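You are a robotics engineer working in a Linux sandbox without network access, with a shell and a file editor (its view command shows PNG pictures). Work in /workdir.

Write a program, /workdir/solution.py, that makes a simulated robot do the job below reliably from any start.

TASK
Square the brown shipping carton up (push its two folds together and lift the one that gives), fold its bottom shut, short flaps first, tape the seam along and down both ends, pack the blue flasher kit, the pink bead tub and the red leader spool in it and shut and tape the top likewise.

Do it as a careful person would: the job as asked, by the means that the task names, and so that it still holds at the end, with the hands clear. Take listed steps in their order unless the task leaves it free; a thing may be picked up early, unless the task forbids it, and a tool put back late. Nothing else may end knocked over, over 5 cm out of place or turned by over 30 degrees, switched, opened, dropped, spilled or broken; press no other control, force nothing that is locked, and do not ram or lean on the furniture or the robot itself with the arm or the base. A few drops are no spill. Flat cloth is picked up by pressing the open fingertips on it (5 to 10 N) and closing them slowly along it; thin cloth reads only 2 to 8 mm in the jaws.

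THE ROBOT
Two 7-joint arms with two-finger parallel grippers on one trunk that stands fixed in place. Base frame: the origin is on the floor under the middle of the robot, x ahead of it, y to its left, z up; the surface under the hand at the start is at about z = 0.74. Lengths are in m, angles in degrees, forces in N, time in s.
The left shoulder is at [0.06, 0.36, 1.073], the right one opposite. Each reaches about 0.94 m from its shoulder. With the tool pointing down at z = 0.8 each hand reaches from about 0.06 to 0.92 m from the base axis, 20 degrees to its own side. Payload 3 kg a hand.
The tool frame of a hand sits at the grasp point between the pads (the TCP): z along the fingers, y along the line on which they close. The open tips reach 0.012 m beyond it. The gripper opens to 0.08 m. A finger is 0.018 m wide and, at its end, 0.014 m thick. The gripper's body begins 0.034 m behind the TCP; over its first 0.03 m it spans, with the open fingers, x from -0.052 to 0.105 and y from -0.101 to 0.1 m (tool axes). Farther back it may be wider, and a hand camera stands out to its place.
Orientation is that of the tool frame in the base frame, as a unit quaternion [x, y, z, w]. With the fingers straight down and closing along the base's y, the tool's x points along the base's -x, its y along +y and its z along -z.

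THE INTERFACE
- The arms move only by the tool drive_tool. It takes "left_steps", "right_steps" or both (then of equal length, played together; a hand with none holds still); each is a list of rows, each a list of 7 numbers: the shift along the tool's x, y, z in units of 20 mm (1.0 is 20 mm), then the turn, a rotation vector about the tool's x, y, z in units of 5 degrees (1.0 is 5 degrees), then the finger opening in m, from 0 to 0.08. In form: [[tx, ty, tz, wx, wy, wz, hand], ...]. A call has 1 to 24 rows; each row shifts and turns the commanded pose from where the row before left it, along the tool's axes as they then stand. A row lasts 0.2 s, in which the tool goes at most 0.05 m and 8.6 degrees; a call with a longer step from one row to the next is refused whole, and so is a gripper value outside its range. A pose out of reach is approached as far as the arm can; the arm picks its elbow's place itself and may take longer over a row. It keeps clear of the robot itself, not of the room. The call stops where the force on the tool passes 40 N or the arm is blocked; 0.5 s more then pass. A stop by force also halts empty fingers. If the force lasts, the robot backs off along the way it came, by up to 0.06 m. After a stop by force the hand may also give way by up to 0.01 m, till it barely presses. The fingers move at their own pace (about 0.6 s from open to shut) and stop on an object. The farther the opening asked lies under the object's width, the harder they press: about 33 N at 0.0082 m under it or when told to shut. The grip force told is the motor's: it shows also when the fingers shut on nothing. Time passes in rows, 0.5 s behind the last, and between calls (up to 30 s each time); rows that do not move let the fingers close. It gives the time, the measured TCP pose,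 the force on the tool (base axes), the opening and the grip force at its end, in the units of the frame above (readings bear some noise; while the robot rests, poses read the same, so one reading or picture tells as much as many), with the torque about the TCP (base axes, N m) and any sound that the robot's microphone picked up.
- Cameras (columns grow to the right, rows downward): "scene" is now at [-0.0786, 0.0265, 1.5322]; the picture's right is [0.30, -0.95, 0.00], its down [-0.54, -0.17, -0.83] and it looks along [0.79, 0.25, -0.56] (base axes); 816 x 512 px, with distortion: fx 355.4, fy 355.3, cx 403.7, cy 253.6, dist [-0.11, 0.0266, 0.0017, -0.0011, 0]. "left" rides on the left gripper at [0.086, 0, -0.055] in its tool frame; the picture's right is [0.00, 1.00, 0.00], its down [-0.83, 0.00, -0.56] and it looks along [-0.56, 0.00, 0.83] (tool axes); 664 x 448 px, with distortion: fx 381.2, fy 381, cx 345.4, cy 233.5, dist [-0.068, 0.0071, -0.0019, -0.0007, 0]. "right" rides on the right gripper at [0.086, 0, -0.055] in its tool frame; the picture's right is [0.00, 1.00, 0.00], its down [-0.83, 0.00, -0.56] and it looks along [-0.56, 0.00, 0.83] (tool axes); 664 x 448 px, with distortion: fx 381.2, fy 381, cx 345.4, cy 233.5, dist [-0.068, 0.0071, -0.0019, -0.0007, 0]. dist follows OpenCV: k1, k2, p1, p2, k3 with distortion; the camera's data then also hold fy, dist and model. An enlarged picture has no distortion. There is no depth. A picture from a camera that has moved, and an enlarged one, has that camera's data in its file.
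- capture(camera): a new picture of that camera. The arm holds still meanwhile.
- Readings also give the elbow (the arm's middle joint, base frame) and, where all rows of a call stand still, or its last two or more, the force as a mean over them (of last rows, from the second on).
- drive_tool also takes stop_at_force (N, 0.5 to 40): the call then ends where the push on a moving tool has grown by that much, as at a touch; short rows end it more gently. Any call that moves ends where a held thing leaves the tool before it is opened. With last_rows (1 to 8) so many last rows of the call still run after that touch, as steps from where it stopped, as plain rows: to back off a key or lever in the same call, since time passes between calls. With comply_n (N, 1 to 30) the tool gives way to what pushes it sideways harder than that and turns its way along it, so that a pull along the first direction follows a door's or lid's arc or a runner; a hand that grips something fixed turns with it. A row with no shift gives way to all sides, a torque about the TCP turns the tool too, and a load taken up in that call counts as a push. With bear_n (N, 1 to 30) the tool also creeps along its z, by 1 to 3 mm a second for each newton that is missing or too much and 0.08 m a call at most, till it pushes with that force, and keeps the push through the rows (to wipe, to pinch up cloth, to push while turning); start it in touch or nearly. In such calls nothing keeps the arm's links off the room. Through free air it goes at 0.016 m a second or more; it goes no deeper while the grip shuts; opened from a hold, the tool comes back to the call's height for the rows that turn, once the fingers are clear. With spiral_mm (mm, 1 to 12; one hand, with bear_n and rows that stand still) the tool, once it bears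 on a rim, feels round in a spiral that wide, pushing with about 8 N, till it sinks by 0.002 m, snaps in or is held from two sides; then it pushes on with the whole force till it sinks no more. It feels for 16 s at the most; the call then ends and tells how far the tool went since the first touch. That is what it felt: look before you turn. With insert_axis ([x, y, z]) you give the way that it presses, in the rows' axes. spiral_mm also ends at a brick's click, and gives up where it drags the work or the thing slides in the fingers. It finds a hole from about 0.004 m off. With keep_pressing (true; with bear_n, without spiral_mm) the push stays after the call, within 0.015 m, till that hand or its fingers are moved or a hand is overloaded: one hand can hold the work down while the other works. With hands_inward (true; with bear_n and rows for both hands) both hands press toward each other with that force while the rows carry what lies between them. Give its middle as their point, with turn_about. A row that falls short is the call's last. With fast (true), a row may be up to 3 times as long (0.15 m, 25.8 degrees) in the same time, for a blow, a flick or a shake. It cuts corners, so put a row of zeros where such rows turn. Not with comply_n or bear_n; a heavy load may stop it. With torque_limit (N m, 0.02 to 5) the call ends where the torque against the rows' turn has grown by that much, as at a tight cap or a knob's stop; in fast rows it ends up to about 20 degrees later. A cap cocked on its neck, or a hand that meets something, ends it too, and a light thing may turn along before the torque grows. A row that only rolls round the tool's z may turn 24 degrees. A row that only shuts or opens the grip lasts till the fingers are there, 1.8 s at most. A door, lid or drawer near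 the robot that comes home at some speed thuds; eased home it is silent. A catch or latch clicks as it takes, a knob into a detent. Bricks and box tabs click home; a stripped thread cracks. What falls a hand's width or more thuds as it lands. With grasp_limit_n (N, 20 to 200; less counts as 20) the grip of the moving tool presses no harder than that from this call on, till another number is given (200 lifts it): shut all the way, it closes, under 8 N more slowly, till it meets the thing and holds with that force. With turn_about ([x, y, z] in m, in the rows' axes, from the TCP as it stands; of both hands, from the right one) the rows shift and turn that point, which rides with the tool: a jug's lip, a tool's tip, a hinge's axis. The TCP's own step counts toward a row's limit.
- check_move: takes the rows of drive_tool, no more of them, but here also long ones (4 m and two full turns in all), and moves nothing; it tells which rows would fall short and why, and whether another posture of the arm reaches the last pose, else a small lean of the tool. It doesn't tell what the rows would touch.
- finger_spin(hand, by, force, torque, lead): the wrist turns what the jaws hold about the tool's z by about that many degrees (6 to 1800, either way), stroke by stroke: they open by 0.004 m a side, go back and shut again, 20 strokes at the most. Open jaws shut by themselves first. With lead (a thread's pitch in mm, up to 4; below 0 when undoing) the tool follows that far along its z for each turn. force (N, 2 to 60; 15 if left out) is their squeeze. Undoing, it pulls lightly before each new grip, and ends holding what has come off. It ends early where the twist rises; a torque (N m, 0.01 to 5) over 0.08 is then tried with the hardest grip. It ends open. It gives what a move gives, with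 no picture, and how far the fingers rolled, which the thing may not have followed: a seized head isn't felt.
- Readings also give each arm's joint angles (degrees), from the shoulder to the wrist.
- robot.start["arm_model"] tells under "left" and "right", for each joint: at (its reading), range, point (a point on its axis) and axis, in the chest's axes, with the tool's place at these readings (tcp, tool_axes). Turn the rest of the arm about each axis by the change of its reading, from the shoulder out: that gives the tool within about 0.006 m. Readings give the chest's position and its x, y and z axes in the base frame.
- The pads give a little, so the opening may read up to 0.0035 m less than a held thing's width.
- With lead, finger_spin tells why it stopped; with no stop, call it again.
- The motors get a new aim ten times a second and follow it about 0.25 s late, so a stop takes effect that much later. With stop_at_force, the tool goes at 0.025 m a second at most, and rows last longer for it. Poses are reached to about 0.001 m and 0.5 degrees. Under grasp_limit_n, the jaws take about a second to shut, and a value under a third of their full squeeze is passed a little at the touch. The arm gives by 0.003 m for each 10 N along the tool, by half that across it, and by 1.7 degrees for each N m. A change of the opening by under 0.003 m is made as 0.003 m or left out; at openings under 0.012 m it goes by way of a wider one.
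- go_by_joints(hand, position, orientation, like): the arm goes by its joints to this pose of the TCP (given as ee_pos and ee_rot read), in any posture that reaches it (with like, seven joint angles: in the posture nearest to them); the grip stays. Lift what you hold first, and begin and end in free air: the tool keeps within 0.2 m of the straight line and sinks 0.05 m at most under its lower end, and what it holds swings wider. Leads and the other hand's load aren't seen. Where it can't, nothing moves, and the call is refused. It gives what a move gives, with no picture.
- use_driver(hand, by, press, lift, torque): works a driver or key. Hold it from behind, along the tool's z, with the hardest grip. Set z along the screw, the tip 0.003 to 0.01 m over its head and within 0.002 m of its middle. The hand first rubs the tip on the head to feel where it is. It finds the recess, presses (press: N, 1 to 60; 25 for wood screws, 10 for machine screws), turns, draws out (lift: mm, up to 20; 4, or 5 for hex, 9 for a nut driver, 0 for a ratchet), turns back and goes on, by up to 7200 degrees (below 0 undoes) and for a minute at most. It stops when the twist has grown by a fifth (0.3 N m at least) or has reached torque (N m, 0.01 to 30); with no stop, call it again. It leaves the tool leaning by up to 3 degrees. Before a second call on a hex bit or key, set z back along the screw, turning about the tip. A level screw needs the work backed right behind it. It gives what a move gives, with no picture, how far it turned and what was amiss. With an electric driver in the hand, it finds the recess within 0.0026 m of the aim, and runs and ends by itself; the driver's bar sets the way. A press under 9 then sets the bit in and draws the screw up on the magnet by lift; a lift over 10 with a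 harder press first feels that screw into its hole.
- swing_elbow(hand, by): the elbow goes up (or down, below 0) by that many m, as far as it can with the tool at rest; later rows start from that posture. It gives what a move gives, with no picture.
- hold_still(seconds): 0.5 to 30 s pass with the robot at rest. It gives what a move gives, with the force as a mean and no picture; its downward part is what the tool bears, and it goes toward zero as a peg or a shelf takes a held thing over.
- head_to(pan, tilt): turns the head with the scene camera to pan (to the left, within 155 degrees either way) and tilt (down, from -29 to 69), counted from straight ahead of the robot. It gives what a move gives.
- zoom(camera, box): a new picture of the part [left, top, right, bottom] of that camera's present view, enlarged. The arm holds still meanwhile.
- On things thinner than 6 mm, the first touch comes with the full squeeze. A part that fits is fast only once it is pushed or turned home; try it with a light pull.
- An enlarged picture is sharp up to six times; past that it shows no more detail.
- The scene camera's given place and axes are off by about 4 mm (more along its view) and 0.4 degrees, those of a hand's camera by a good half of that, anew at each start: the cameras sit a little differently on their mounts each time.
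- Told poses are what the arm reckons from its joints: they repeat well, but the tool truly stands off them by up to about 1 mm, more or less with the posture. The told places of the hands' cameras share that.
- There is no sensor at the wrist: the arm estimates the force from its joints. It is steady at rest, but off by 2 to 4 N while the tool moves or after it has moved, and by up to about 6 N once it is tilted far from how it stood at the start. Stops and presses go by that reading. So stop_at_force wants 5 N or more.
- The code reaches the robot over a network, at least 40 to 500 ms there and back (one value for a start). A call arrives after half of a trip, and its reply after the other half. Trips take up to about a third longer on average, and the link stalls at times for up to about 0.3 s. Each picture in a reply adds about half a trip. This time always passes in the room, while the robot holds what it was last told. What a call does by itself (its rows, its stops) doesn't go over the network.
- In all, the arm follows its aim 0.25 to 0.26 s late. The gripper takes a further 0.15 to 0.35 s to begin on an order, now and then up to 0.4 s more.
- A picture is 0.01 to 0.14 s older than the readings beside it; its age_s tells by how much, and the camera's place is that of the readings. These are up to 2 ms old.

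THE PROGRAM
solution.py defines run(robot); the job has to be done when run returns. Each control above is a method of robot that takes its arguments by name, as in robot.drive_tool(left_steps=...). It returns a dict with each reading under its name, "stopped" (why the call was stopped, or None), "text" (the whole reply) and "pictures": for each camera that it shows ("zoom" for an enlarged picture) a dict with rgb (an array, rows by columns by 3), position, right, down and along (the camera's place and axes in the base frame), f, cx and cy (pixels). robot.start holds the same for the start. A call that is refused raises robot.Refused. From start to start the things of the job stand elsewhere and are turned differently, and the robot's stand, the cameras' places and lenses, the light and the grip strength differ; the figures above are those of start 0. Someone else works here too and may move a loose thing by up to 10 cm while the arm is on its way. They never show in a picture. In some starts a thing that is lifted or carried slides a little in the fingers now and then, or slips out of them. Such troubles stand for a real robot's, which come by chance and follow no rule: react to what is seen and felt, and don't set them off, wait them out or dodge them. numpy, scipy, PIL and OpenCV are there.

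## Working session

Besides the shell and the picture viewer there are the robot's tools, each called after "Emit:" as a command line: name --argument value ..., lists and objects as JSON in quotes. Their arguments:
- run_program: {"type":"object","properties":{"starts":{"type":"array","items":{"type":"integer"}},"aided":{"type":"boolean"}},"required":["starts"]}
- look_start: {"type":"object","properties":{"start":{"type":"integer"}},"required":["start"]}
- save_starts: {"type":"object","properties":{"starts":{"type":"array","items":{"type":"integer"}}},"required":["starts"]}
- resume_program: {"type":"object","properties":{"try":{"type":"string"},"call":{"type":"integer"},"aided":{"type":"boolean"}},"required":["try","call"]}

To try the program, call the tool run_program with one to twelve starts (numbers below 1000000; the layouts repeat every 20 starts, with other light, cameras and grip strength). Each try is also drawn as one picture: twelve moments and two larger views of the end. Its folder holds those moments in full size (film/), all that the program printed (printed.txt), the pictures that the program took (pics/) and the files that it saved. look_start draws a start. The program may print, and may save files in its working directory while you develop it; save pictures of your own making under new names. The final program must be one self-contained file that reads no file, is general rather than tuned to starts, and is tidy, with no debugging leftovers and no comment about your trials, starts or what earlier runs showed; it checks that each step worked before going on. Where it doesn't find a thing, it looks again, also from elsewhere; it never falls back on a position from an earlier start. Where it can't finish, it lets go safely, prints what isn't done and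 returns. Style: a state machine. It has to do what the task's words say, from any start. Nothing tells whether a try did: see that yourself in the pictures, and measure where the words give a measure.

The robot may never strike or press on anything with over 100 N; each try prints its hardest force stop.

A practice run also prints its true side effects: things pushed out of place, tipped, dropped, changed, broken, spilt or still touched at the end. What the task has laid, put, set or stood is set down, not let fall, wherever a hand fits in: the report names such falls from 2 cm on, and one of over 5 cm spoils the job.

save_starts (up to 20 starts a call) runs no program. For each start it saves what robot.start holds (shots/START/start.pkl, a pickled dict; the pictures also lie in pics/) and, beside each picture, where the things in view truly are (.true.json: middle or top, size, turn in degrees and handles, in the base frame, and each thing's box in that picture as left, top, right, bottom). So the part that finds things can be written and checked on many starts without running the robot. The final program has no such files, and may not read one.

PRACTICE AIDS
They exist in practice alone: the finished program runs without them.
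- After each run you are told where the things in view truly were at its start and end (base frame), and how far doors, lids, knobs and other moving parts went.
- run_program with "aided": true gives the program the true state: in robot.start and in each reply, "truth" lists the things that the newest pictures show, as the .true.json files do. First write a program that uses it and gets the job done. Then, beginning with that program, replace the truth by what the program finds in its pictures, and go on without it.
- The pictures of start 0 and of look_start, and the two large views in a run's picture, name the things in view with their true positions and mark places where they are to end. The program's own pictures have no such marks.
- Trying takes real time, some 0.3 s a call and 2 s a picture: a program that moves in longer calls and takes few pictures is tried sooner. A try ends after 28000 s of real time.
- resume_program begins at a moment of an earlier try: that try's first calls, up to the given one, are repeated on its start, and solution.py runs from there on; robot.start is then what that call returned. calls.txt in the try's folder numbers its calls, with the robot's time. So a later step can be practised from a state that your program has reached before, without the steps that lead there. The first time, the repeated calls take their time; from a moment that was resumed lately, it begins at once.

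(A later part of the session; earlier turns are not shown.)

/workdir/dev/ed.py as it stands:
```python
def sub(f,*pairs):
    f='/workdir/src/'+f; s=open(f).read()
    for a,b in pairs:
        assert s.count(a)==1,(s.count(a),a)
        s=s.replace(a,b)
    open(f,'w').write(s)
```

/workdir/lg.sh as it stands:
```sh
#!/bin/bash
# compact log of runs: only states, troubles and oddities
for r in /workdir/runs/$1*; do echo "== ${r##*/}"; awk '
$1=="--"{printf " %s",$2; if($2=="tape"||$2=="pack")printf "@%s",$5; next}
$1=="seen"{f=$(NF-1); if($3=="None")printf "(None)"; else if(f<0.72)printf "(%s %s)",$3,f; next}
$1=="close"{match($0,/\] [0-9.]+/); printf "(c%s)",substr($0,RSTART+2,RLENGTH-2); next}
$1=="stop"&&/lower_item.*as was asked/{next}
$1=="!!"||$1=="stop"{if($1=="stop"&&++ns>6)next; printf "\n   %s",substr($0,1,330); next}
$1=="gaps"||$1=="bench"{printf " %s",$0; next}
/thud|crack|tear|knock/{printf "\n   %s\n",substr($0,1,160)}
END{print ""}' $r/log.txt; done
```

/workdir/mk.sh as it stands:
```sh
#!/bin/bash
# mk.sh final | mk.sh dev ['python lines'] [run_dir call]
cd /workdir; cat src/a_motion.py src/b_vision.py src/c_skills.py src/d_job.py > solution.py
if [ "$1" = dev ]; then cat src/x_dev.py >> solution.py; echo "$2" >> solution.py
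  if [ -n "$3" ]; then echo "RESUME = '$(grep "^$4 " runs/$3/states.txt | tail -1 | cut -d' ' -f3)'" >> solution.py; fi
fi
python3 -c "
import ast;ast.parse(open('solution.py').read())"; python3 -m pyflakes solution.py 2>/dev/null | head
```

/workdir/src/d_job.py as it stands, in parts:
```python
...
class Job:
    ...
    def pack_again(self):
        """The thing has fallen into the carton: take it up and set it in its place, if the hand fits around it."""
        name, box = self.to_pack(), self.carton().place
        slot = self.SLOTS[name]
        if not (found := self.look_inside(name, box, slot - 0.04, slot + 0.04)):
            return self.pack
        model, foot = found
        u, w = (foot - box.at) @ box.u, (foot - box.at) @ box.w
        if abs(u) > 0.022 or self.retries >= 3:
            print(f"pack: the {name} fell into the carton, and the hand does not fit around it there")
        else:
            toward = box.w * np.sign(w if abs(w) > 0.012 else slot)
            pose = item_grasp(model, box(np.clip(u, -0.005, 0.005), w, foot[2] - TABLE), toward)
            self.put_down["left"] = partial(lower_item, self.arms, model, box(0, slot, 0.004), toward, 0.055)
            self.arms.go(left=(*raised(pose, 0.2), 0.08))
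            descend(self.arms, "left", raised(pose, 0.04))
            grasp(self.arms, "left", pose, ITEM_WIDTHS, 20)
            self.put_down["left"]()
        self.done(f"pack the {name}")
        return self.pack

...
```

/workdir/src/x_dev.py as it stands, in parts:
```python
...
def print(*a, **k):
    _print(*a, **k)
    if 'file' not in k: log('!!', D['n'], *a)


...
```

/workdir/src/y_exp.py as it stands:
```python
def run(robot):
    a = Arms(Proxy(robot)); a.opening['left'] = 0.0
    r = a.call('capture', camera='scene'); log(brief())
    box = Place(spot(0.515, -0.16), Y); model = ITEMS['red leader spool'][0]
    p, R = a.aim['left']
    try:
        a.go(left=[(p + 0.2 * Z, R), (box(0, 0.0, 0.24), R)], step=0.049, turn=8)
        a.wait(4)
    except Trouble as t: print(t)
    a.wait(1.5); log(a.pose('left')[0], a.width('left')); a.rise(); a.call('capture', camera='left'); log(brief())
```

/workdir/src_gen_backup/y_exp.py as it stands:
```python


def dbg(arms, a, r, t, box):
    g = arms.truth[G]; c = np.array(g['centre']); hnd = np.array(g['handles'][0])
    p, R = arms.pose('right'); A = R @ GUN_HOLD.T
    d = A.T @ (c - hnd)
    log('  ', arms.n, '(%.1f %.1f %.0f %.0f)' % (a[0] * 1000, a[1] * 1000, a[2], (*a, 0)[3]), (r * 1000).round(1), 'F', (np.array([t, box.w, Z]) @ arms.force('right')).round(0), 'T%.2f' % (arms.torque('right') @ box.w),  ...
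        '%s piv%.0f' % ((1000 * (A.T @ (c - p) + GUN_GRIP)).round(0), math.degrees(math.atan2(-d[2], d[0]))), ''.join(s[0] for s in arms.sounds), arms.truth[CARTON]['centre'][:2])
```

Emit:
resume_program --try "080_start28" --call 148 --aided true

```text
start 28: the program ran to its end; ended at 488 s after 98 calls; force stops 0; side effects: none; picture: runs/088_start28/film.png
truly, at the start (base frame, m): brown shipping carton middle [0.42, 0.05, 0.742], turned -95.0 degrees; blue flasher kit middle [0.568, 0.291, 0.755], turned -91.0 degrees; brown shipping carton inside top [0.376, 0.054, 0.818], turned -95.0 degrees; pink bead tub middle [0.459, 0.244, 0.757], turned -108.0 degrees; red leader spool middle [0.376, 0.239, 0.756], turned -86.0 degrees; brown shipping carton front top flap middle [0.509, 0.042, 0.742], turned to 0.0 degrees (shut 90.0, open 0.0); brown shipping carton left top flap middle [0.508, 0.077, 0.748], turned to 0.0 degrees (shut 90.0, open 0.0); brown shipping carton back top flap middle [0.494, -0.108, 0.751], turned to 0.0 degrees (shut 90.0, open 0.0); brown shipping carton left wall middle [0.424, 0.085, 0.748], turned to 2.0 degrees (shut 90.0, open 0.0); brown shipping carton back wall middle [0.406, -0.099, 0.751], turned to 178.0 degrees (shut 90.0, open 0.0); carton leaflet middle [0.809, 0.098, 0.873], turned -100.0 degrees; brown shipping carton left bottom flap middle [0.339, 0.093, 0.748], turned to 0.0 degrees (shut 90.0, open 0.0); brown shipping carton front bottom flap middle [0.332, 0.059, 0.742], turned to 0.0 degrees (shut 90.0, open 0.0); brown shipping carton back bottom flap middle [0.318, -0.091, 0.751], turned to 0.0 degrees (shut 90.0, open 0.0); red tape gun middle [0.491, -0.337, 0.769], turned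 5.0 degrees; mug middle [0.87, 0.5, 0.787], turned 130.0 degrees
truly, at the end (base frame, m): brown shipping carton middle [0.371, -0.11, 0.866], turned -90.0 degrees; blue flasher kit middle [0.568, 0.291, 0.755], turned -91.0 degrees; brown shipping carton inside top [0.448, -0.11, 0.911], turned -90.0 degrees; pink bead tub middle [0.459, 0.244, 0.757], turned -108.0 degrees; red leader spool middle [0.376, 0.239, 0.756], turned -86.0 degrees; brown shipping carton right bottom flap middle [0.448, -0.184, 0.913], turned to 90.0 degrees (shut 90.0, open 0.0); brown shipping carton left bottom flap middle [0.448, -0.037, 0.913], turned to 90.0 degrees (shut 90.0, open 0.0); brown shipping carton right wall middle [0.448, -0.222, 0.866], turned to 90.0 degrees (shut 90.0, open 0.0); brown shipping carton left wall middle [0.449, 0.001, 0.866], turned to 90.0 degrees (shut 90.0, open 0.0); brown shipping carton back bottom flap middle [0.487, -0.11, 0.917], turned to 90.3 degrees (shut 90.0, open 0.0); brown shipping carton front bottom flap middle [0.41, -0.11, 0.917], turned to 90.3 degrees (shut 90.0, open 0.0); brown shipping carton right top flap middle [0.448, -0.222, 0.782], turned to 0.0 degrees (shut 90.0, open 0.0); brown shipping carton left top flap middle [0.449, 0.001, 0.782], turned to 0.1 degrees (shut 90.0, open 0.0); brown shipping carton back wall middle [0.525, -0.11, 0.866], turned to 90.0 degrees (shut 90.0, open 0.0); red tape gun middle [0.392, -0.609, 0.769], turned -20.0 degrees
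truly, parts that move: brown shipping carton front top flap turns from 90 (shut) to 0 (open) degrees: 0 at the start, 0 to 1.4 on the way, 1.2 at the end; brown shipping carton left top flap turns from 90 (shut) to 0 (open) degrees: 0 at the start, 0 to 0.1 on the way, 0.1 at the end; brown shipping carton back top flap turns from 90 (shut) to 0 (open) degrees: 0 at the start, 0 to 1.2 on the way, 1.2 at the end; brown shipping carton left wall turns from 90 (shut) to 0 (open) degrees: 2 at the start, 2 to 90 on the way, 90 at the end; brown shipping carton back wall turns from 90 (shut) to 0 (open) degrees: 178 at the start, 90 to 178 on the way, 90 at the end; brown shipping carton left bottom flap turns from 90 (shut) to 0 (open) degrees: 0 at the start, 0 to 90 on the way, 90 at the end; brown shipping carton front bottom flap turns from 90 (shut) to 0 (open) degrees: 0 at the start, 0 to 90.3 on the way, 90.3 at the end; brown shipping carton back bottom flap turns from 90 (shut) to 0 (open) degrees: 0 at the start, 0 to 90.3 on the way, 90.3 at the end
Not done: pack the blue flasher kit; pack the pink bead tub; pack the red leader spool; fold the top shut; tape the top; put the tape gun back
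```

```bash
cd /workdir; ./lg.sh 088; grep -E "lay_hanging|close|seen" runs/088_start28/log.txt | sed -E 's/kit\[.*spool\[[^]]*\] y-?[0-9]+ t[0-9]+//' | cut -c1-200; cut -c1-20 runs/080_start23/states.txt; ./mk.sh dev 'STOP_AT=("fold_short","top"); film("draw_clear","pack_again")' 080_start23 323
```

```text
== 088_start28
   bench [ 0.245 -0.68   0.208] tape@3(c0.41)
     stop 9 tape:1442/move_gun:1320/right_gun:1330/free:1265/reaches:220  ['right hand would fall short: row 4, 5, 6 (row 4: the arm is stretched; short by 0.075 m and 4.0 degrees; no clear posture reaches the last pose from h'] [ 1.  0. -1.] [ 0. -2.  3.] [0.451 0.18  1.15 ] [ 0.426 -0.361  1.009](c0.76) tape@26(c0.78)(c0.82) lay_gun_aside lay_gun_aside(c0.79) turn_back turn_back check_tape   gaps [0. 0. 0.] lay_down
   !! 98 Not done: pack the blue flasher kit; pack the pink bead tub; pack the red leader spool; fold the top shut; tape the top; put the tape gun back
  seen 6 bottom [ 433 -202   43   90   50   51   89   88] 0.90 1s
  close 8 flat [ 680 -305   30] 0.41  gun[0.741, -0.274, 0.767] y-160 t174
  seen 8 flipped [ 747 -275  199] 0.72 1s
  close 14 flipped [ 745 -277  199] 0.76  gun[0.743, -0.276, 0.767] y-161 t176
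     21 tape:1442/move_gun:1320/right_gun:1342/lay_hanging_gun:1061  [-0. -2. -3.] g18 [ -38  -17   11  143    9   35 -194]
     22 tape:1442/move_gun:1320/right_gun:1342/lay_hanging_gun:1061  [-4.  1.  9.] g18 [ -34  -19    8  151   16   20 -199]
     23 tape:1442/move_gun:1320/right_gun:1342/lay_hanging_gun:1062  [-1. -2. -1.] g18 [ -37    1    4  170   -7   20 -186]
     24 tape:1442/move_gun:1320/right_gun:1342/lay_hanging_gun:1062  [-1. -1.  6.] g18 [ -36    9    2  168  -12   13 -182]
     25 tape:1442/move_gun:1320/right_gun:1342/lay_hanging_gun:1063/grip:256  [-0. -2.  0.] g0 [ -36    9    2  168  -13   13 -182]
     26 tape:1442/move_gun:1320/right_gun:1342/lay_hanging_gun:1064  [ 1. -1.  0.] g0 [ -38  -16    8  171    0   35 -191]
  seen 31 bottom [ 432 -202   43   90   50   50   90   89] 0.98 1s
  close 33 flat [ 429 -542  -20] 0.78  gun[0.425, -0.54, 0.769] y-20 t0
  close 36 flat [ 429 -542  -20] 0.82  gun[0.425, -0.54, 0.769] y-20 t0
  close 79 flat [ 396 -611  -20] 0.79  gun[0.392, -0.609, 0.769] y-20 t0
  seen 85 bottom [ 434 -201   44   90   89   93   94   96] 0.92 1s
  seen 98 bottom [ 451 -111   90   90   91   90   83   83] 0.94 1s
  seen 98 bottom [ 451 -111   90   90   91   90   83   83] 0.94 1s
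300 pack gASVSQIAAAA
323 pack gASVVAIAAAA
```

Emit:
resume_program --try "080_start23" --call 323 --aided true

```text
start 23: the program ran to its end; ended at 785 s after 25 calls; force stops 0; side effects: none; picture: runs/089_start23/film.png
truly, at the start (base frame, m): brown shipping carton middle [0.589, 0.0, 0.742], turned -96.0 degrees; blue flasher kit middle [0.747, 0.252, 0.755], turned 48.0 degrees; brown shipping carton inside top [0.545, 0.005, 0.818], turned -96.0 degrees; pink bead tub middle [0.622, 0.22, 0.757], turned -107.0 degrees; red leader spool middle [0.539, 0.186, 0.756], turned -90.0 degrees; brown shipping carton back bottom flap middle [0.486, -0.14, 0.751], turned to 0.0 degrees (shut 90.0, open 0.0); brown shipping carton right bottom flap middle [0.486, -0.175, 0.744], turned to -0.0 degrees (shut 90.0, open 0.0); brown shipping carton back wall middle [0.574, -0.149, 0.751], turned to 178.0 degrees (shut 90.0, open 0.0); brown shipping carton back top flap middle [0.663, -0.158, 0.751], turned to 0.0 degrees (shut 90.0, open 0.0); brown shipping carton front bottom flap middle [0.501, 0.009, 0.742], turned to 0.0 degrees (shut 90.0, open 0.0); brown shipping carton left bottom flap middle [0.508, 0.044, 0.748], turned to 0.0 degrees (shut 90.0, open 0.0); brown shipping carton left wall middle [0.593, 0.035, 0.748], turned to 2.0 degrees (shut 90.0, open 0.0); red tape gun middle [0.593, -0.379, 0.769], turned 5.0 degrees; brown shipping carton front top flap middle [0.678, -0.009, 0.742], turned to 0.0 degrees (shut 90.0, open 0.0); brown shipping carton left top flap middle [0.677, 0.027, 0.748], turned to 0.0 degrees (shut 90.0, open 0.0)
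truly, at the end (base frame, m): brown shipping carton middle [0.61, -0.129, 0.792], turned -89.0 degrees; blue flasher kit middle [0.532, -0.131, 0.759], turned 2.0 degrees; pink bead tub middle [0.505, -0.133, 0.791], turned -97.0 degrees; red leader spool middle [0.566, -0.13, 0.79], turned 79.0 degrees; brown shipping carton front top flap middle [0.639, -0.128, 0.868], turned to -49.7 degrees (shut 90.0, open 0.0); brown shipping carton right top flap middle [0.535, -0.242, 0.877], turned to 0.0 degrees (shut 90.0, open 0.0); brown shipping carton left top flap middle [0.531, -0.018, 0.877], turned to 0.0 degrees (shut 90.0, open 0.0); brown shipping carton back top flap middle [0.427, -0.132, 0.868], turned to -49.4 degrees (shut 90.0, open 0.0); brown shipping carton back wall middle [0.456, -0.132, 0.792], turned to 90.0 degrees (shut 90.0, open 0.0); brown shipping carton right wall middle [0.535, -0.242, 0.792], turned to 90.0 degrees (shut 90.0, open 0.0); brown shipping carton left wall middle [0.531, -0.018, 0.792], turned to 90.0 degrees (shut 90.0, open 0.0); brown shipping carton front bottom flap middle [0.572, -0.129, 0.742], turned to 90.1 degrees (shut 90.0, open 0.0); brown shipping carton right bottom flap middle [0.535, -0.204, 0.746], turned to 89.8 degrees (shut 90.0, open 0.0); brown shipping carton back bottom flap middle [0.494, -0.131, 0.742], turned to 90.1 degrees (shut 90.0, open 0.0); brown shipping carton left bottom flap middle [0.531, -0.056, 0.746], turned to 89.8 degrees (shut 90.0, open 0.0); carton leaflet middle [0.924, -0.137, 0.873], turned -77.0 degrees
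truly, parts that move: brown shipping carton back bottom flap turns from 90 (shut) to 0 (open) degrees: 0 at the start, 0 to 90.1 on the way, 90.1 at the end; brown shipping carton right bottom flap turns from 90 (shut) to 0 (open) degrees: -0 at the start, -0 to 89.8 on the way, 89.8 at the end; brown shipping carton back wall turns from 90 (shut) to 0 (open) degrees: 178 at the start, 90 to 178 on the way, 90 at the end; brown shipping carton back top flap turns from 90 (shut) to 0 (open) degrees: 0 at the start, -49.4 to 0 on the way, -49.4 at the end; brown shipping carton front bottom flap turns from 90 (shut) to 0 (open) degrees: 0 at the start, 0 to 90.1 on the way, 90.1 at the end; brown shipping carton left bottom flap turns from 90 (shut) to 0 (open) degrees: 0 at the start, 0 to 89.8 on the way, 89.8 at the end; brown shipping carton left wall turns from 90 (shut) to 0 (open) degrees: 2 at the start, 2 to 90 on the way, 90 at the end; brown shipping carton front top flap turns from 90 (shut) to 0 (open) degrees: 0 at the start, -49.7 to 0 on the way, -49.7 at the end
Not done: fold the top shut; tape the top; put the tape gun back
```

```bash
cd /workdir; cut -c1-250 runs/089_start23/log.txt | sed -E 's/C\[.*tub/ tub/'; cd dev; python3 mkstate.py 080_start21 233 pack top 3; cd ..; ./mk.sh dev '
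STOP_AT=("fold_short","top")
_low=lower_item; DROPPED=set()
def lower_item(arms, model, at, toward, lift=CARRY_HEIGHT):
    if model.marks not in DROPPED:
        DROPPED.add(model.marks)
        arms.go(left=[arms.shifted("left", 0.2*Z), item_grasp(model, at, toward, lift), item_grasp(model, at, toward, 0.15)], step=0.03)
        arms.grip("left", 0.075); arms.wait(1); raise Trouble("test drop")
    _low(arms, model, at, toward, lift)
' 080_start21 233
```

```text
  bench [ 0.395 -0.74   0.155]
  true kit[0.532, -0.13, 0.759] y2 t0  tub[0.505, -0.132, 0.791] y-97 t0 spool[0.575, 0.173, 0.756] y-97 t0 gun[0.539, -0.606, 0.769] y-20 t0
-- pack top call 3 t 735
  seen 6 top [ 534 -131   91   90  -50  -49    1    1] 0.97 1s
  seen 6 upright [575 171  -9] 0.81 1s
  close 12 upright [576 172  19] 0.90 kit[0.532, -0.13, 0.759] y2 t0  tub[0.505, -0.132, 0.791] y-97 t0 spool[0.575, 0.173, 0.756] y-97 t0 gun[0.539, -0.606, 0.769] y-20
  stop 21 pack:1524/lower_item:1161/filmed:1681 stopped in row 10 (left hand): the force on the tool changed by as much as was asked; the commanded pose now l [] [-1.  1.  1.] [-1.  2.  0.] [ 0.559 -0.131  0.799] [ 0.515 -0.415  1.15 ]
  inside 25 ('upright', array([ 0.565, -0.13 ,  0.777]), 'u 0.001 w 0.031') kit[0.532, -0.131, 0.759] y2 t0  tub[0.505, -0.133, 0.791] y-97 t0 spool[0.566, -0.13, 0.79] 
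  true kit[0.532, -0.131, 0.759] y2 t0  tub[0.505, -0.133, 0.791] y-97 t0 spool[0.566, -0.13, 0.79] y79 t0 gun[0.539, -0.606, 0.769] y-20 t0
-- pack top call 25 t 784
-- fold_short top call 25 t 784
!! 25 Not done: fold the top shut; tape the top; put the tape gun back
  true 
0.9502439024390243 [0.29000000000000015, -0.7949999999999999, 0.09292792469828462] Place(at=array([ 0.5, -0.4,  0.7]), u=array([1. , 0.2, 0. ]))
```

Emit:
resume_program --try "080_start21" --call 233 --aided true

```text
start 21: the program ran to its end; ended at 714 s after 149 calls; force stops 0; side effects: order kit was dropped, not set down; order beads was dropped, not set down; order leader was dropped, not set down; blue flasher kit was let fall 14 cm into its place; pink bead tub was let fall 12 cm into its place; red leader spool was let fall 9 cm into its place; picture: runs/090_start21/film.png
truly, at the start (base frame, m): brown shipping carton middle [0.445, -0.05, 0.742], turned -98.0 degrees; blue flasher kit middle [0.636, 0.156, 0.755], turned -96.0 degrees; brown shipping carton inside top [0.401, -0.044, 0.818], turned -98.0 degrees; pink bead tub middle [0.511, 0.186, 0.757], turned -106.0 degrees; red leader spool middle [0.403, 0.175, 0.756], turned -90.0 degrees; brown shipping carton back top flap middle [0.512, -0.211, 0.751], turned to 0.0 degrees (shut 90.0, open 0.0); carton leaflet middle [0.861, -0.101, 0.873], turned -100.0 degrees; red tape gun middle [0.54, -0.391, 0.769], turned 10.0 degrees; brown shipping carton front top flap middle [0.533, -0.063, 0.742], turned to 0.0 degrees (shut 90.0, open 0.0); brown shipping carton left top flap middle [0.534, -0.027, 0.748], turned to 0.0 degrees (shut 90.0, open 0.0); brown shipping carton back wall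 middle [0.424, -0.199, 0.751], turned to 178.0 degrees (shut 90.0, open 0.0); brown shipping carton left wall middle [0.45, -0.015, 0.748], turned to 2.0 degrees (shut 90.0, open 0.0); brown shipping carton back bottom flap middle [0.336, -0.186, 0.751], turned to 0.0 degrees (shut 90.0, open 0.0); brown shipping carton front bottom flap middle [0.357, -0.038, 0.742], turned to 0.0 degrees (shut 90.0, open 0.0); brown shipping carton left bottom flap middle [0.366, -0.003, 0.748], turned to 0.0 degrees (shut 90.0, open 0.0)
truly, at the end (base frame, m): brown shipping carton middle [0.5, -0.181, 0.792], turned -88.0 degrees; blue flasher kit middle [0.424, -0.184, 0.759], turned 3.0 degrees; pink bead tub middle [0.398, -0.184, 0.79], turned -102.0 degrees; red leader spool middle [0.456, -0.182, 0.789], turned 102.0 degrees; brown shipping carton front top flap middle [0.53, -0.18, 0.868], turned to -50.0 degrees (shut 90.0, open 0.0); brown shipping carton left top flap middle [0.419, -0.072, 0.877], turned to 0.1 degrees (shut 90.0, open 0.0); brown shipping carton right top flap middle [0.429, -0.296, 0.877], turned to -0.0 degrees (shut 90.0, open 0.0); brown shipping carton back top flap middle [0.317, -0.189, 0.867], turned to -50.5 degrees (shut 90.0, open 0.0); brown shipping carton back wall middle [0.347, -0.187, 0.792], turned to 90.0 degrees (shut 90.0, open 0.0); brown shipping carton left wall middle [0.419, -0.072, 0.792], turned to 90.0 degrees (shut 90.0, open 0.0); brown shipping carton right wall middle [0.428, -0.296, 0.792], turned to 90.0 degrees (shut 90.0, open 0.0); brown shipping carton front bottom flap middle [0.462, -0.183, 0.742], turned to 90.0 degrees (shut 90.0, open 0.0); brown shipping carton left bottom flap middle [0.42, -0.11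, 0.745], turned to 89.7 degrees (shut 90.0, open 0.0); brown shipping carton back bottom flap middle [0.385, -0.186, 0.742], turned to 90.0 degrees (shut 90.0, open 0.0); brown shipping carton right bottom flap middle [0.427, -0.258, 0.745], turned to 89.7 degrees (shut 90.0, open 0.0); red tape gun middle [0.432, -0.634, 0.769], turned -20.0 degrees
truly, parts that move: brown shipping carton back top flap turns from 90 (shut) to 0 (open) degrees: 0 at the start, -89.7 to 2.5 on the way, -50.5 at the end; brown shipping carton front top flap turns from 90 (shut) to 0 (open) degrees: 0 at the start, -89 to 1.7 on the way, -50 at the end; brown shipping carton left top flap turns from 90 (shut) to 0 (open) degrees: 0 at the start, 0 to 0.1 on the way, 0.1 at the end; brown shipping carton back wall turns from 90 (shut) to 0 (open) degrees: 178 at the start, 45 to 178 on the way, 90 at the end; brown shipping carton left wall turns from 90 (shut) to 0 (open) degrees: 2 at the start, 2 to 135 on the way, 90 at the end; brown shipping carton back bottom flap turns from 90 (shut) to 0 (open) degrees: 0 at the start, 0 to 90.3 on the way, 90 at the end; brown shipping carton front bottom flap turns from 90 (shut) to 0 (open) degrees: 0 at the start, 0 to 90.3 on the way, 90 at the end; brown shipping carton left bottom flap turns from 90 (shut) to 0 (open) degrees: 0 at the start, 0 to 112.6 on the way, 89.7 at the end
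pack: test drop
pack: test drop
pack: test drop
Not done: fold the top shut; tape the top; put the tape gun back
```

```bash
cd /workdir; sed -E 's/C\[[^]]*\] y-?[0-9]+ t[0-9]+( [a-z]+=-?[0-9]+)*//; s/gun\[.*//' runs/090_start21/log.txt | cut -c1-260; tail -n +230 runs/090_start21/calls.txt | head -5
```

```text
  bench [ 0.29  -0.795  0.093]
  true kit[0.636, 0.156, 0.755] y-96 t0  tub[0.511, 0.186, 0.757] y-106 t0 spool[0.403, 0.175, 0.756] y-90 t0 
-- pack top call 3 t 471
  seen 6 top [ 427 -184   92   90  -51  -50    1    1] 0.95 1s
  seen 6 flat [640 155  84] 0.92 0s
  close 12 flat [639 152  84] 0.89 kit[0.636, 0.156, 0.755] y-96 t0  tub[0.511, 0.186, 0.757] y-106 t0 spool[0.403, 0.175, 0.756] y-90 t0 
     18 pack:1524/lower_item:1696/grip:256  thud  [-2. -0. -0.] g0 [ -20  -25   -1  132    9   76 -113]
!! 19 pack: test drop
  true kit[0.424, -0.182, 0.759] y3 t0  tub[0.511, 0.186, 0.757] y-106 t0 spool[0.403, 0.175, 0.756] y-90 t0 
-- pack top call 22 t 505
  seen 27 top [ 427 -184   92   90  -51  -49    1    1] 0.95 1s
  seen 27 None 0s
  inside 29 ('flat', array([ 0.428, -0.182,  0.747]), 'u 0.001 w 0.000') kit[0.424, -0.182, 0.759] y3 t0  tub[0.511, 0.186, 0.757] y-106 t0 spool[0.403, 0.175, 0.756] y-90 t0 
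  true kit[0.424, -0.182, 0.759] y3 t0  tub[0.511, 0.186, 0.757] y-106 t0 spool[0.403, 0.175, 0.756] y-90 t0 
-- pack_again top call 29 t 516
  seen 34 top [ 427 -184   92   90  -51  -49    1    1] 0.95 2s
  inside 38 ('flat', array([ 0.425, -0.182,  0.747]), 'u 0.002 w -0.002') kit[0.424, -0.182, 0.759] y3 t0  tub[0.511, 0.186, 0.757] y-106 t0 spool[0.403, 0.175, 0.756] y-90 t0 
  stop 48 pack_again:1546/lower_item:1697/lower_item:1161 stopped in row 23 (left hand): the force on the tool changed by as much as was asked; the commanded pose now l [] [-0.  1.  3.] [-2. -1. -1.] [ 0.417 -0.185  0.77 ] [ 0.45  -0.477  1.15 ]
  true kit[0.423, -0.184, 0.759] y3 t0  tub[0.511, 0.186, 0.757] y-106 t0 spool[0.403, 0.175, 0.756] y-90 t0 
-- pack top call 50 t 553
  seen 55 top [ 427 -184   92   90  -51  -49    1    1] 0.95 1s
  seen 55 upright [514 186  -4] 0.88 0s
  close 61 upright [515 187  -6] 0.89 kit[0.423, -0.184, 0.759] y3 t0  tub[0.511, 0.186, 0.757] y-106 t0 spool[0.403, 0.175, 0.756] y-90 t0 
     67 pack:1524/lower_item:1696/grip:256  thud  [-1. -0. -2.] g0 [ -20  -25   -1  132    9   76 -113]
!! 68 pack: test drop
  true kit[0.423, -0.184, 0.759] y3 t0  tub[0.389, -0.184, 0.791] y-101 t0 spool[0.403, 0.175, 0.756] y-90 t0 
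-- pack top call 71 t 588
  seen 76 top [ 427 -184   92   90  -51  -50    1    1] 0.96 1s
  seen 76 None 0s
  inside 78 ('upright', array([ 0.392, -0.185,  0.777]), 'u 0.000 w -0.035') kit[0.423, -0.184, 0.759] y3 t0  tub[0.389, -0.184, 0.791] y-101 t0 spool[0.403, 0.175, 0.756] y-90 t0 
  true kit[0.423, -0.184, 0.759] y3 t0  tub[0.389, -0.184, 0.791] y-101 t0 spool[0.403, 0.175, 0.756] y-90 t0 
-- pack_again top call 78 t 599
  seen 83 top [ 427 -184   92   90  -51  -49    1    1] 0.96 1s
  inside 87 ('upright', array([ 0.392, -0.184,  0.777]), 'u 0.001 w -0.035') kit[0.423, -0.184, 0.759] y3 t0  tub[0.389, -0.184, 0.791] y-101 t0 spool[0.403, 0.175, 0.756] y-90 t0 
  stop 97 pack_again:1546/lower_item:1697/lower_item:1161 stopped in row 8 (left hand): the force on the tool changed by as much as was asked; the commanded pose now li [] [ 0. -1.  3.] [-2. -1.  0.] [ 0.404 -0.185  0.804] [ 0.45  -0.477  1.15 ]
  true kit[0.423, -0.184, 0.759] y3 t0  tub[0.394, -0.184, 0.791] y-100 t0 spool[0.403, 0.175, 0.756] y-90 t0 
-- pack top call 99 t 633
  seen 104 top [ 427 -184   92   90  -51  -49    1    1] 0.96 1s
  seen 104 upright [405 174   4] 0.84 1s
  close 110 upright [407 175   2] 0.90 kit[0.423, -0.184, 0.759] y3 t0  tub[0.394, -0.184, 0.791] y-100 t0 spool[0.403, 0.175, 0.756] y-90 t0 
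     117 pack:1524/lower_item:1696/grip:256  thud  [-2. -0. -1.] g0 [ -19  -25   -2  132    9   76 -113]
!! 118 pack: test drop
  true kit[0.424, -0.184, 0.759] y3 t0  tub[0.398, -0.184, 0.791] y-102 t0 spool[0.466, -0.179, 0.789] y103 t0 
-- pack top call 121 t 672
  seen 126 top [ 427 -184   92   90  -51  -49    1    1] 0.96 2s
  seen 126 None 1s
  inside 128 ('upright', array([ 0.467, -0.182,  0.777]), 'u 0.000 w 0.040') kit[0.424, -0.184, 0.759] y3 t0  tub[0.398, -0.184, 0.791] y-102 t0 spool[0.466, -0.179, 0.789] y103 t0 
  true kit[0.424, -0.184, 0.759] y3 t0  tub[0.398, -0.184, 0.791] y-102 t0 spool[0.466, -0.179, 0.789] y103 t0 
-- pack_again top call 128 t 682
  seen 133 top [ 427 -184   92   90  -51  -49    1    1] 0.96 2s
  inside 137 ('upright', array([ 0.467, -0.182,  0.777]), 'u 0.000 w 0.040') kit[0.424, -0.184, 0.759] y3 t0  tub[0.398, -0.184, 0.791] y-102 t0 spool[0.466, -0.179, 0.789] y103 t0 
  stop 147 pack_again:1546/lower_item:1697/lower_item:1161 stopped in row 8 (left hand): the force on the tool changed by as much as was asked; the commanded pose now li [] [ 0. -0.  3.] [-3. -0. -1.] [ 0.453 -0.183  0.803] [ 0.45  -0.477  1.15 ]
  true kit[0.424, -0.184, 0.759] y3 t0  tub[0.398, -0.184, 0.79] y-102 t0 spool[0.456, -0.182, 0.789] y102 t0 
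-- pack top call 149 t 714
-- fold_short top call 149 t 714
!! 149 Not done: fold the top shut; tape the top; put the tape gun back
  true 
230 464.9 s drive_tool
231 466.4 s drive_tool
232 467.9 s go_by_joints
233 469.3 s go_by_joints
234 470.3 s hold_still
```

```bash
cd /workdir; ./mk.sh dev '
STOP_AT=("fold_short","top")
_low=lower_item; DROPPED=set()
def lower_item(arms, model, at, toward, lift=CARRY_HEIGHT):
    if model.marks not in DROPPED:
        DROPPED.add(model.marks)
        arms.go(left=[arms.shifted("left", 0.2*Z), item_grasp(model, at, -toward, lift), item_grasp(model, at, -toward, 0.13)], step=0.049, turn=8)
        arms.wait(5); raise Trouble("held over the carton")
    _low(arms, model, at, toward, lift)
' 080_start23 300
```

```text
(no output)
```

Emit:
resume_program --try "080_start23" --call 300 --aided true

```text
start 23: the program ran to its end; ended at 801 s after 53 calls; force stops 0; side effects: none; picture: runs/091_start23/film.png
truly, at the start (base frame, m): brown shipping carton middle [0.589, 0.0, 0.742], turned -96.0 degrees; blue flasher kit middle [0.747, 0.252, 0.755], turned 48.0 degrees; brown shipping carton inside top [0.545, 0.005, 0.818], turned -96.0 degrees; pink bead tub middle [0.622, 0.22, 0.757], turned -107.0 degrees; red leader spool middle [0.539, 0.186, 0.756], turned -90.0 degrees; brown shipping carton back bottom flap middle [0.486, -0.14, 0.751], turned to 0.0 degrees (shut 90.0, open 0.0); brown shipping carton right bottom flap middle [0.486, -0.175, 0.744], turned to -0.0 degrees (shut 90.0, open 0.0); brown shipping carton back wall middle [0.574, -0.149, 0.751], turned to 178.0 degrees (shut 90.0, open 0.0); brown shipping carton back top flap middle [0.663, -0.158, 0.751], turned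 to 0.0 degrees (shut 90.0, open 0.0); brown shipping carton front bottom flap middle [0.501, 0.009, 0.742], turned to 0.0 degrees (shut 90.0, open 0.0); brown shipping carton left bottom flap middle [0.508, 0.044, 0.748], turned to 0.0 degrees (shut 90.0, open 0.0); brown shipping carton left wall middle [0.593, 0.035, 0.748], turned to 2.0 degrees (shut 90.0, open 0.0); red tape gun middle [0.593, -0.379, 0.769], turned 5.0 degrees; brown shipping carton front top flap middle [0.678, -0.009, 0.742], turned to 0.0 degrees (shut 90.0, open 0.0); brown shipping carton left top flap middle [0.677, 0.027, 0.748], turned to 0.0 degrees (shut 90.0, open 0.0)
truly, at the end (base frame, m): brown shipping carton middle [0.61, -0.129, 0.792], turned -89.0 degrees; blue flasher kit middle [0.532, -0.13, 0.759], turned 1.0 degrees; pink bead tub middle [0.505, -0.132, 0.791], turned -97.0 degrees; red leader spool middle [0.564, -0.132, 0.79], turned 95.0 degrees; brown shipping carton front top flap middle [0.639, -0.128, 0.868], turned to -49.7 degrees (shut 90.0, open 0.0); brown shipping carton left top flap middle [0.531, -0.018, 0.877], turned to 0.0 degrees (shut 90.0, open 0.0); brown shipping carton right top flap middle [0.535, -0.242, 0.877], turned to 0.0 degrees (shut 90.0, open 0.0); brown shipping carton back top flap middle [0.427, -0.132, 0.868], turned to -49.4 degrees (shut 90.0, open 0.0); brown shipping carton back wall middle [0.456, -0.132, 0.792], turned to 90.0 degrees (shut 90.0, open 0.0); brown shipping carton left wall middle [0.531, -0.018, 0.792], turned to 90.0 degrees (shut 90.0, open 0.0); brown shipping carton right wall middle [0.535, -0.242, 0.792], turned to 90.0 degrees (shut 90.0, open 0.0); brown shipping carton front bottom flap middle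 [0.572, -0.129, 0.742], turned to 90.1 degrees (shut 90.0, open 0.0); brown shipping carton left bottom flap middle [0.531, -0.056, 0.746], turned to 89.8 degrees (shut 90.0, open 0.0); brown shipping carton right bottom flap middle [0.535, -0.204, 0.746], turned to 89.8 degrees (shut 90.0, open 0.0); brown shipping carton back bottom flap middle [0.494, -0.131, 0.742], turned to 90.1 degrees (shut 90.0, open 0.0); carton leaflet middle [0.924, -0.137, 0.873], turned -77.0 degrees
truly, parts that move: brown shipping carton back bottom flap turns from 90 (shut) to 0 (open) degrees: 0 at the start, 0 to 90.3 on the way, 90.1 at the end; brown shipping carton right bottom flap turns from 90 (shut) to 0 (open) degrees: -0 at the start, -0 to 109 on the way, 89.8 at the end; brown shipping carton back wall turns from 90 (shut) to 0 (open) degrees: 178 at the start, 45 to 178 on the way, 90 at the end; brown shipping carton back top flap turns from 90 (shut) to 0 (open) degrees: 0 at the start, -86.7 to 1.9 on the way, -49.4 at the end; brown shipping carton front bottom flap turns from 90 (shut) to 0 (open) degrees: 0 at the start, 0 to 90.3 on the way, 90.1 at the end; brown shipping carton left bottom flap turns from 90 (shut) to 0 (open) degrees: 0 at the start, 0 to 110.5 on the way, 89.8 at the end; brown shipping carton left wall turns from 90 (shut) to 0 (open) degrees: 2 at the start, 2 to 135 on the way, 90 at the end; brown shipping carton front top flap turns from 90 (shut) to 0 (open) degrees: 0 at the start, -87.2 to 1.5 on the way, -49.7 at the end
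pack: held over the carton
Not done: fold the top shut; tape the top; put the tape gun back
```

```bash
cd /workdir; sed -E 's/C\[[^]]*\] y-?[0-9]+ t[0-9]+( [a-z]+=-?[0-9]+)*//; s/gun\[.*//' runs/091_start23/log.txt | cut -c1-260
```

```text
  bench [ 0.395 -0.74   0.155]
  true kit[0.532, -0.13, 0.759] y2 t0  tub[0.505, -0.132, 0.791] y-97 t0 spool[0.539, 0.186, 0.756] y-90 t0 
-- pack top call 3 t 684
  seen 6 top [ 534 -132   91   90  -50  -49    1    1] 0.97 1s
  seen 6 upright [539 183 -11] 0.85 1s
  close 12 upright [540 184  14] 0.90 kit[0.532, -0.13, 0.759] y2 t0  tub[0.505, -0.132, 0.791] y-97 t0 spool[0.539, 0.186, 0.756] y-90 t0 
!! 18 pack: held over the carton
  stop 26 let_go:1242/lower_item:1697/lower_item:1161 stopped in row 23 (left hand): the force on the tool changed by as much as was asked; the commanded pose now l [] [ 1.  1. -2.] [ 0.  2. -0.] [0.543 0.185 0.765] [ 0.515 -0.415  1.15 ]
  true kit[0.532, -0.13, 0.759] y2 t0  tub[0.505, -0.132, 0.791] y-97 t0 spool[0.539, 0.185, 0.756] y-93 t0 
-- pack top call 30 t 749
  seen 34 top [ 534 -132   91   90  -50  -49    1    1] 0.97 1s
  seen 34 upright [538 182   9] 0.81 1s
  close 40 upright [539 184   4] 0.90 kit[0.532, -0.13, 0.759] y2 t0  tub[0.505, -0.132, 0.791] y-97 t0 spool[0.539, 0.185, 0.756] y-93 t0 
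  stop 49 pack:1524/lower_item:1697/lower_item:1161 stopped in row 10 (left hand): the force on the tool changed by as much as was asked; the commanded pose now l [] [-1.  0.  1.] [-0.  3. -0.] [ 0.558 -0.132  0.799] [ 0.515 -0.415  1.15 ]
  inside 53 ('upright', array([ 0.564, -0.133,  0.777]), 'u -0.002 w 0.029') kit[0.532, -0.13, 0.759] y1 t0  tub[0.505, -0.132, 0.791] y-97 t0 spool[0.564, -0.132, 0.79] y95 t0 
  true kit[0.532, -0.13, 0.759] y1 t0  tub[0.505, -0.132, 0.791] y-97 t0 spool[0.564, -0.132, 0.79] y95 t0 
-- pack top call 53 t 800
-- fold_short top call 53 t 800
!! 53 Not done: fold the top shut; tape the top; put the tape gun back
  true 
```

```bash
cd /workdir; rm -f src/y_exp.py; cd dev; python3 - <<'E'
from ed import sub
sub('d_job.py',('''        if abs(u) > 0.022 or self.retries >= 3:
            print(f"pack: the {name} fell into the carton, and the hand does not fit around it there")
        else:
''','''        print(f"pack: the {name} fell into the carton")
        if abs(u) < 0.022 and self.retries < 3:
'''))
E
cd ..; ./mk.sh dev '
STOP_AT=("fold_short","top"); film("draw_clear")
_low=lower_item; PLACED=set()
def lower_item(arms, model, at, toward, lift=CARRY_HEIGHT):
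    if model.marks not in PLACED:
        PLACED.add(model.marks); box=D["job"].last_carton.place
        R=tool(leaning(-box.u, 35), -box.u) if model.round else tool(leaning(-box.w, 25), -box.w)
        if model.round:
            p,R0=arms.aim["left"]; turn=rot(Z, wrap(azimuth(-box.u)-azimuth(R0[:,0]))); end=box(0.15, 0.02*len(PLACED)-0.05); end[2]=p[2]
            arms.go(left=[(p+0.02*Z,R0),(box(0.25,0,0.04),turn@R0),(end+0.01*Z+0.03*box.u,turn@R0)], step=0.02)
            arms.go(left=(end+0.001*Z+0.03*box.u,turn@R0), step=0.003); arms.grip("left",0.08)
            arms.go(left=[arms.shifted("left",0.08*box.u+0.03*Z)]); arms.grip("left",0.0)
            Rp=tool(leaning(-box.u,55),-box.u)
            arms.go(left=[(end+0.1*box.u+0.05*Z,Rp),(end+0.08*box.u+0.0*Z,Rp)]); arms.go(left=(end+0.036*box.u,Rp),step=0.004); arms.go(left=(end+0.1*box.u+0.05*Z,Rp))
        else:
            _low(arms, model, box(0.235,0), -box.w, 0.03); Rp=tool(leaning(-box.u,55),-box.u)
            arms.go(left=[(box(0.31,0,0.1),Rp,0.06),(box(0.3,0,0.02),Rp,0.06)]); arms.go(left=(box(0.185,0,0.02),Rp,0.06),step=0.005); arms.go(left=(box(0.26,0,0.08),Rp))
        raise Trouble("set down beside the carton for the test")
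    _low(arms, model, at, toward, lift)
' 080_start21 233; sed -n 420,440p runs/080_start23/calls.txt | cut -c1-60
```

```text
420 906.7 s drive_tool
421 912.1 s drive_tool
422 914.4 s drive_tool
423 918.1 s drive_tool
424 919.4 s drive_tool
425 922.2 s drive_tool
426 922.6 s capture
427 924.6 s drive_tool
428 926.9 s go_by_joints
429 927.2 s capture
430 927.8 s capture
431 928.3 s zoom
432 934.3 s drive_tool
433 935.6 s drive_tool
434 939.7 s drive_tool
435 941.8 s drive_tool
436 943.0 s drive_tool
437 944.3 s drive_tool
438 946.2 s drive_tool
439 948.8 s go_by_joints
440 951.5 s go_by_joints
```

Emit:
resume_program --try "080_start21" --call 233 --aided true

```text
start 21: the program ran to its end; ended at 673 s after 118 calls; force stops 1, the hardest at 88 N; side effects: none; picture: runs/092_start21/film.png
truly, at the start (base frame, m): brown shipping carton middle [0.445, -0.05, 0.742], turned -98.0 degrees; blue flasher kit middle [0.636, 0.156, 0.755], turned -96.0 degrees; brown shipping carton inside top [0.401, -0.044, 0.818], turned -98.0 degrees; pink bead tub middle [0.511, 0.186, 0.757], turned -106.0 degrees; red leader spool middle [0.403, 0.175, 0.756], turned -90.0 degrees; brown shipping carton back top flap middle [0.512, -0.211, 0.751], turned to 0.0 degrees (shut 90.0, open 0.0); carton leaflet middle [0.861, -0.101, 0.873], turned -100.0 degrees; red tape gun middle [0.54, -0.391, 0.769], turned 10.0 degrees; brown shipping carton front top flap middle [0.533, -0.063, 0.742], turned to 0.0 degrees (shut 90.0, open 0.0); brown shipping carton left top flap middle [0.534, -0.027, 0.748], turned to 0.0 degrees (shut 90.0, open 0.0); brown shipping carton back wall middle [0.424, -0.199, 0.751], turned to 178.0 degrees (shut 90.0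, open 0.0); brown shipping carton left wall middle [0.45, -0.015, 0.748], turned to 2.0 degrees (shut 90.0, open 0.0); brown shipping carton back bottom flap middle [0.336, -0.186, 0.751], turned to 0.0 degrees (shut 90.0, open 0.0); brown shipping carton front bottom flap middle [0.357, -0.038, 0.742], turned to 0.0 degrees (shut 90.0, open 0.0); brown shipping carton left bottom flap middle [0.366, -0.003, 0.748], turned to 0.0 degrees (shut 90.0, open 0.0)
truly, at the end (base frame, m): brown shipping carton middle [0.504, -0.184, 0.792], turned -87.0 degrees; blue flasher kit middle [0.425, -0.187, 0.759], turned 3.0 degrees; brown shipping carton inside top [0.427, -0.188, 0.748], turned -87.0 degrees; pink bead tub middle [0.411, -0.041, 0.757], turned -24.0 degrees; red leader spool middle [0.405, 0.175, 0.756], turned -90.0 degrees; brown shipping carton right top flap middle [0.432, -0.299, 0.877], turned to 0.9 degrees (shut 90.0, open 0.0); brown shipping carton left top flap middle [0.422, -0.077, 0.877], turned to 0.9 degrees (shut 90.0, open 0.0); brown shipping carton right wall middle [0.432, -0.3, 0.792], turned to 90.0 degrees (shut 90.0, open 0.0); brown shipping carton left wall middle [0.422, -0.076, 0.792], turned to 90.0 degrees (shut 90.0, open 0.0); red tape gun middle [0.538, -0.39, 0.769], turned 11.0 degrees; brown shipping carton front top flap middle [0.533, -0.183, 0.867], turned to -50.3 degrees (shut 90.0, open 0.0); brown shipping carton back top flap middle [0.321, -0.193, 0.867], turned to -50.7 degrees (shut 90.0, open 0.0)
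truly, parts that move: brown shipping carton back top flap turns from 90 (shut) to 0 (open) degrees: 0 at the start, -89.7 to 2.5 on the way, -50.7 at the end; brown shipping carton front top flap turns from 90 (shut) to 0 (open) degrees: 0 at the start, -89 to 1.7 on the way, -50.3 at the end; brown shipping carton left top flap turns from 90 (shut) to 0 (open) degrees: 0 at the start, 0 to 0.9 on the way, 0.9 at the end; brown shipping carton back wall turns from 90 (shut) to 0 (open) degrees: 178 at the start, 45 to 178 on the way, 90 at the end; brown shipping carton left wall turns from 90 (shut) to 0 (open) degrees: 2 at the start, 2 to 135 on the way, 90 at the end; brown shipping carton back bottom flap turns from 90 (shut) to 0 (open) degrees: 0 at the start, 0 to 90.3 on the way, 90.2 at the end; brown shipping carton front bottom flap turns from 90 (shut) to 0 (open) degrees: 0 at the start, 0 to 90.3 on the way, 90.2 at the end; brown shipping carton left bottom flap turns from 90 (shut) to 0 (open) degrees: 0 at the start, 0 to 112.6 on the way, 89.9 at the end
pack: stopped in row 18 (left hand): the force on the tool passed its limit at 88 N (the readings are from after the stop); the commanded pose is now the measured one
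pack: set down beside the carton for the test
Giving up: the pink bead tub lies where the hand does not get at it
return_gun: the thing is no longer where it was
return_gun: stopped in row 1 (right hand): the arm was blocked (forearm on something outside); the commanded pose is now the measured one
Not done: pack the pink bead tub; pack the red leader spool; fold the top shut; tape the top
```

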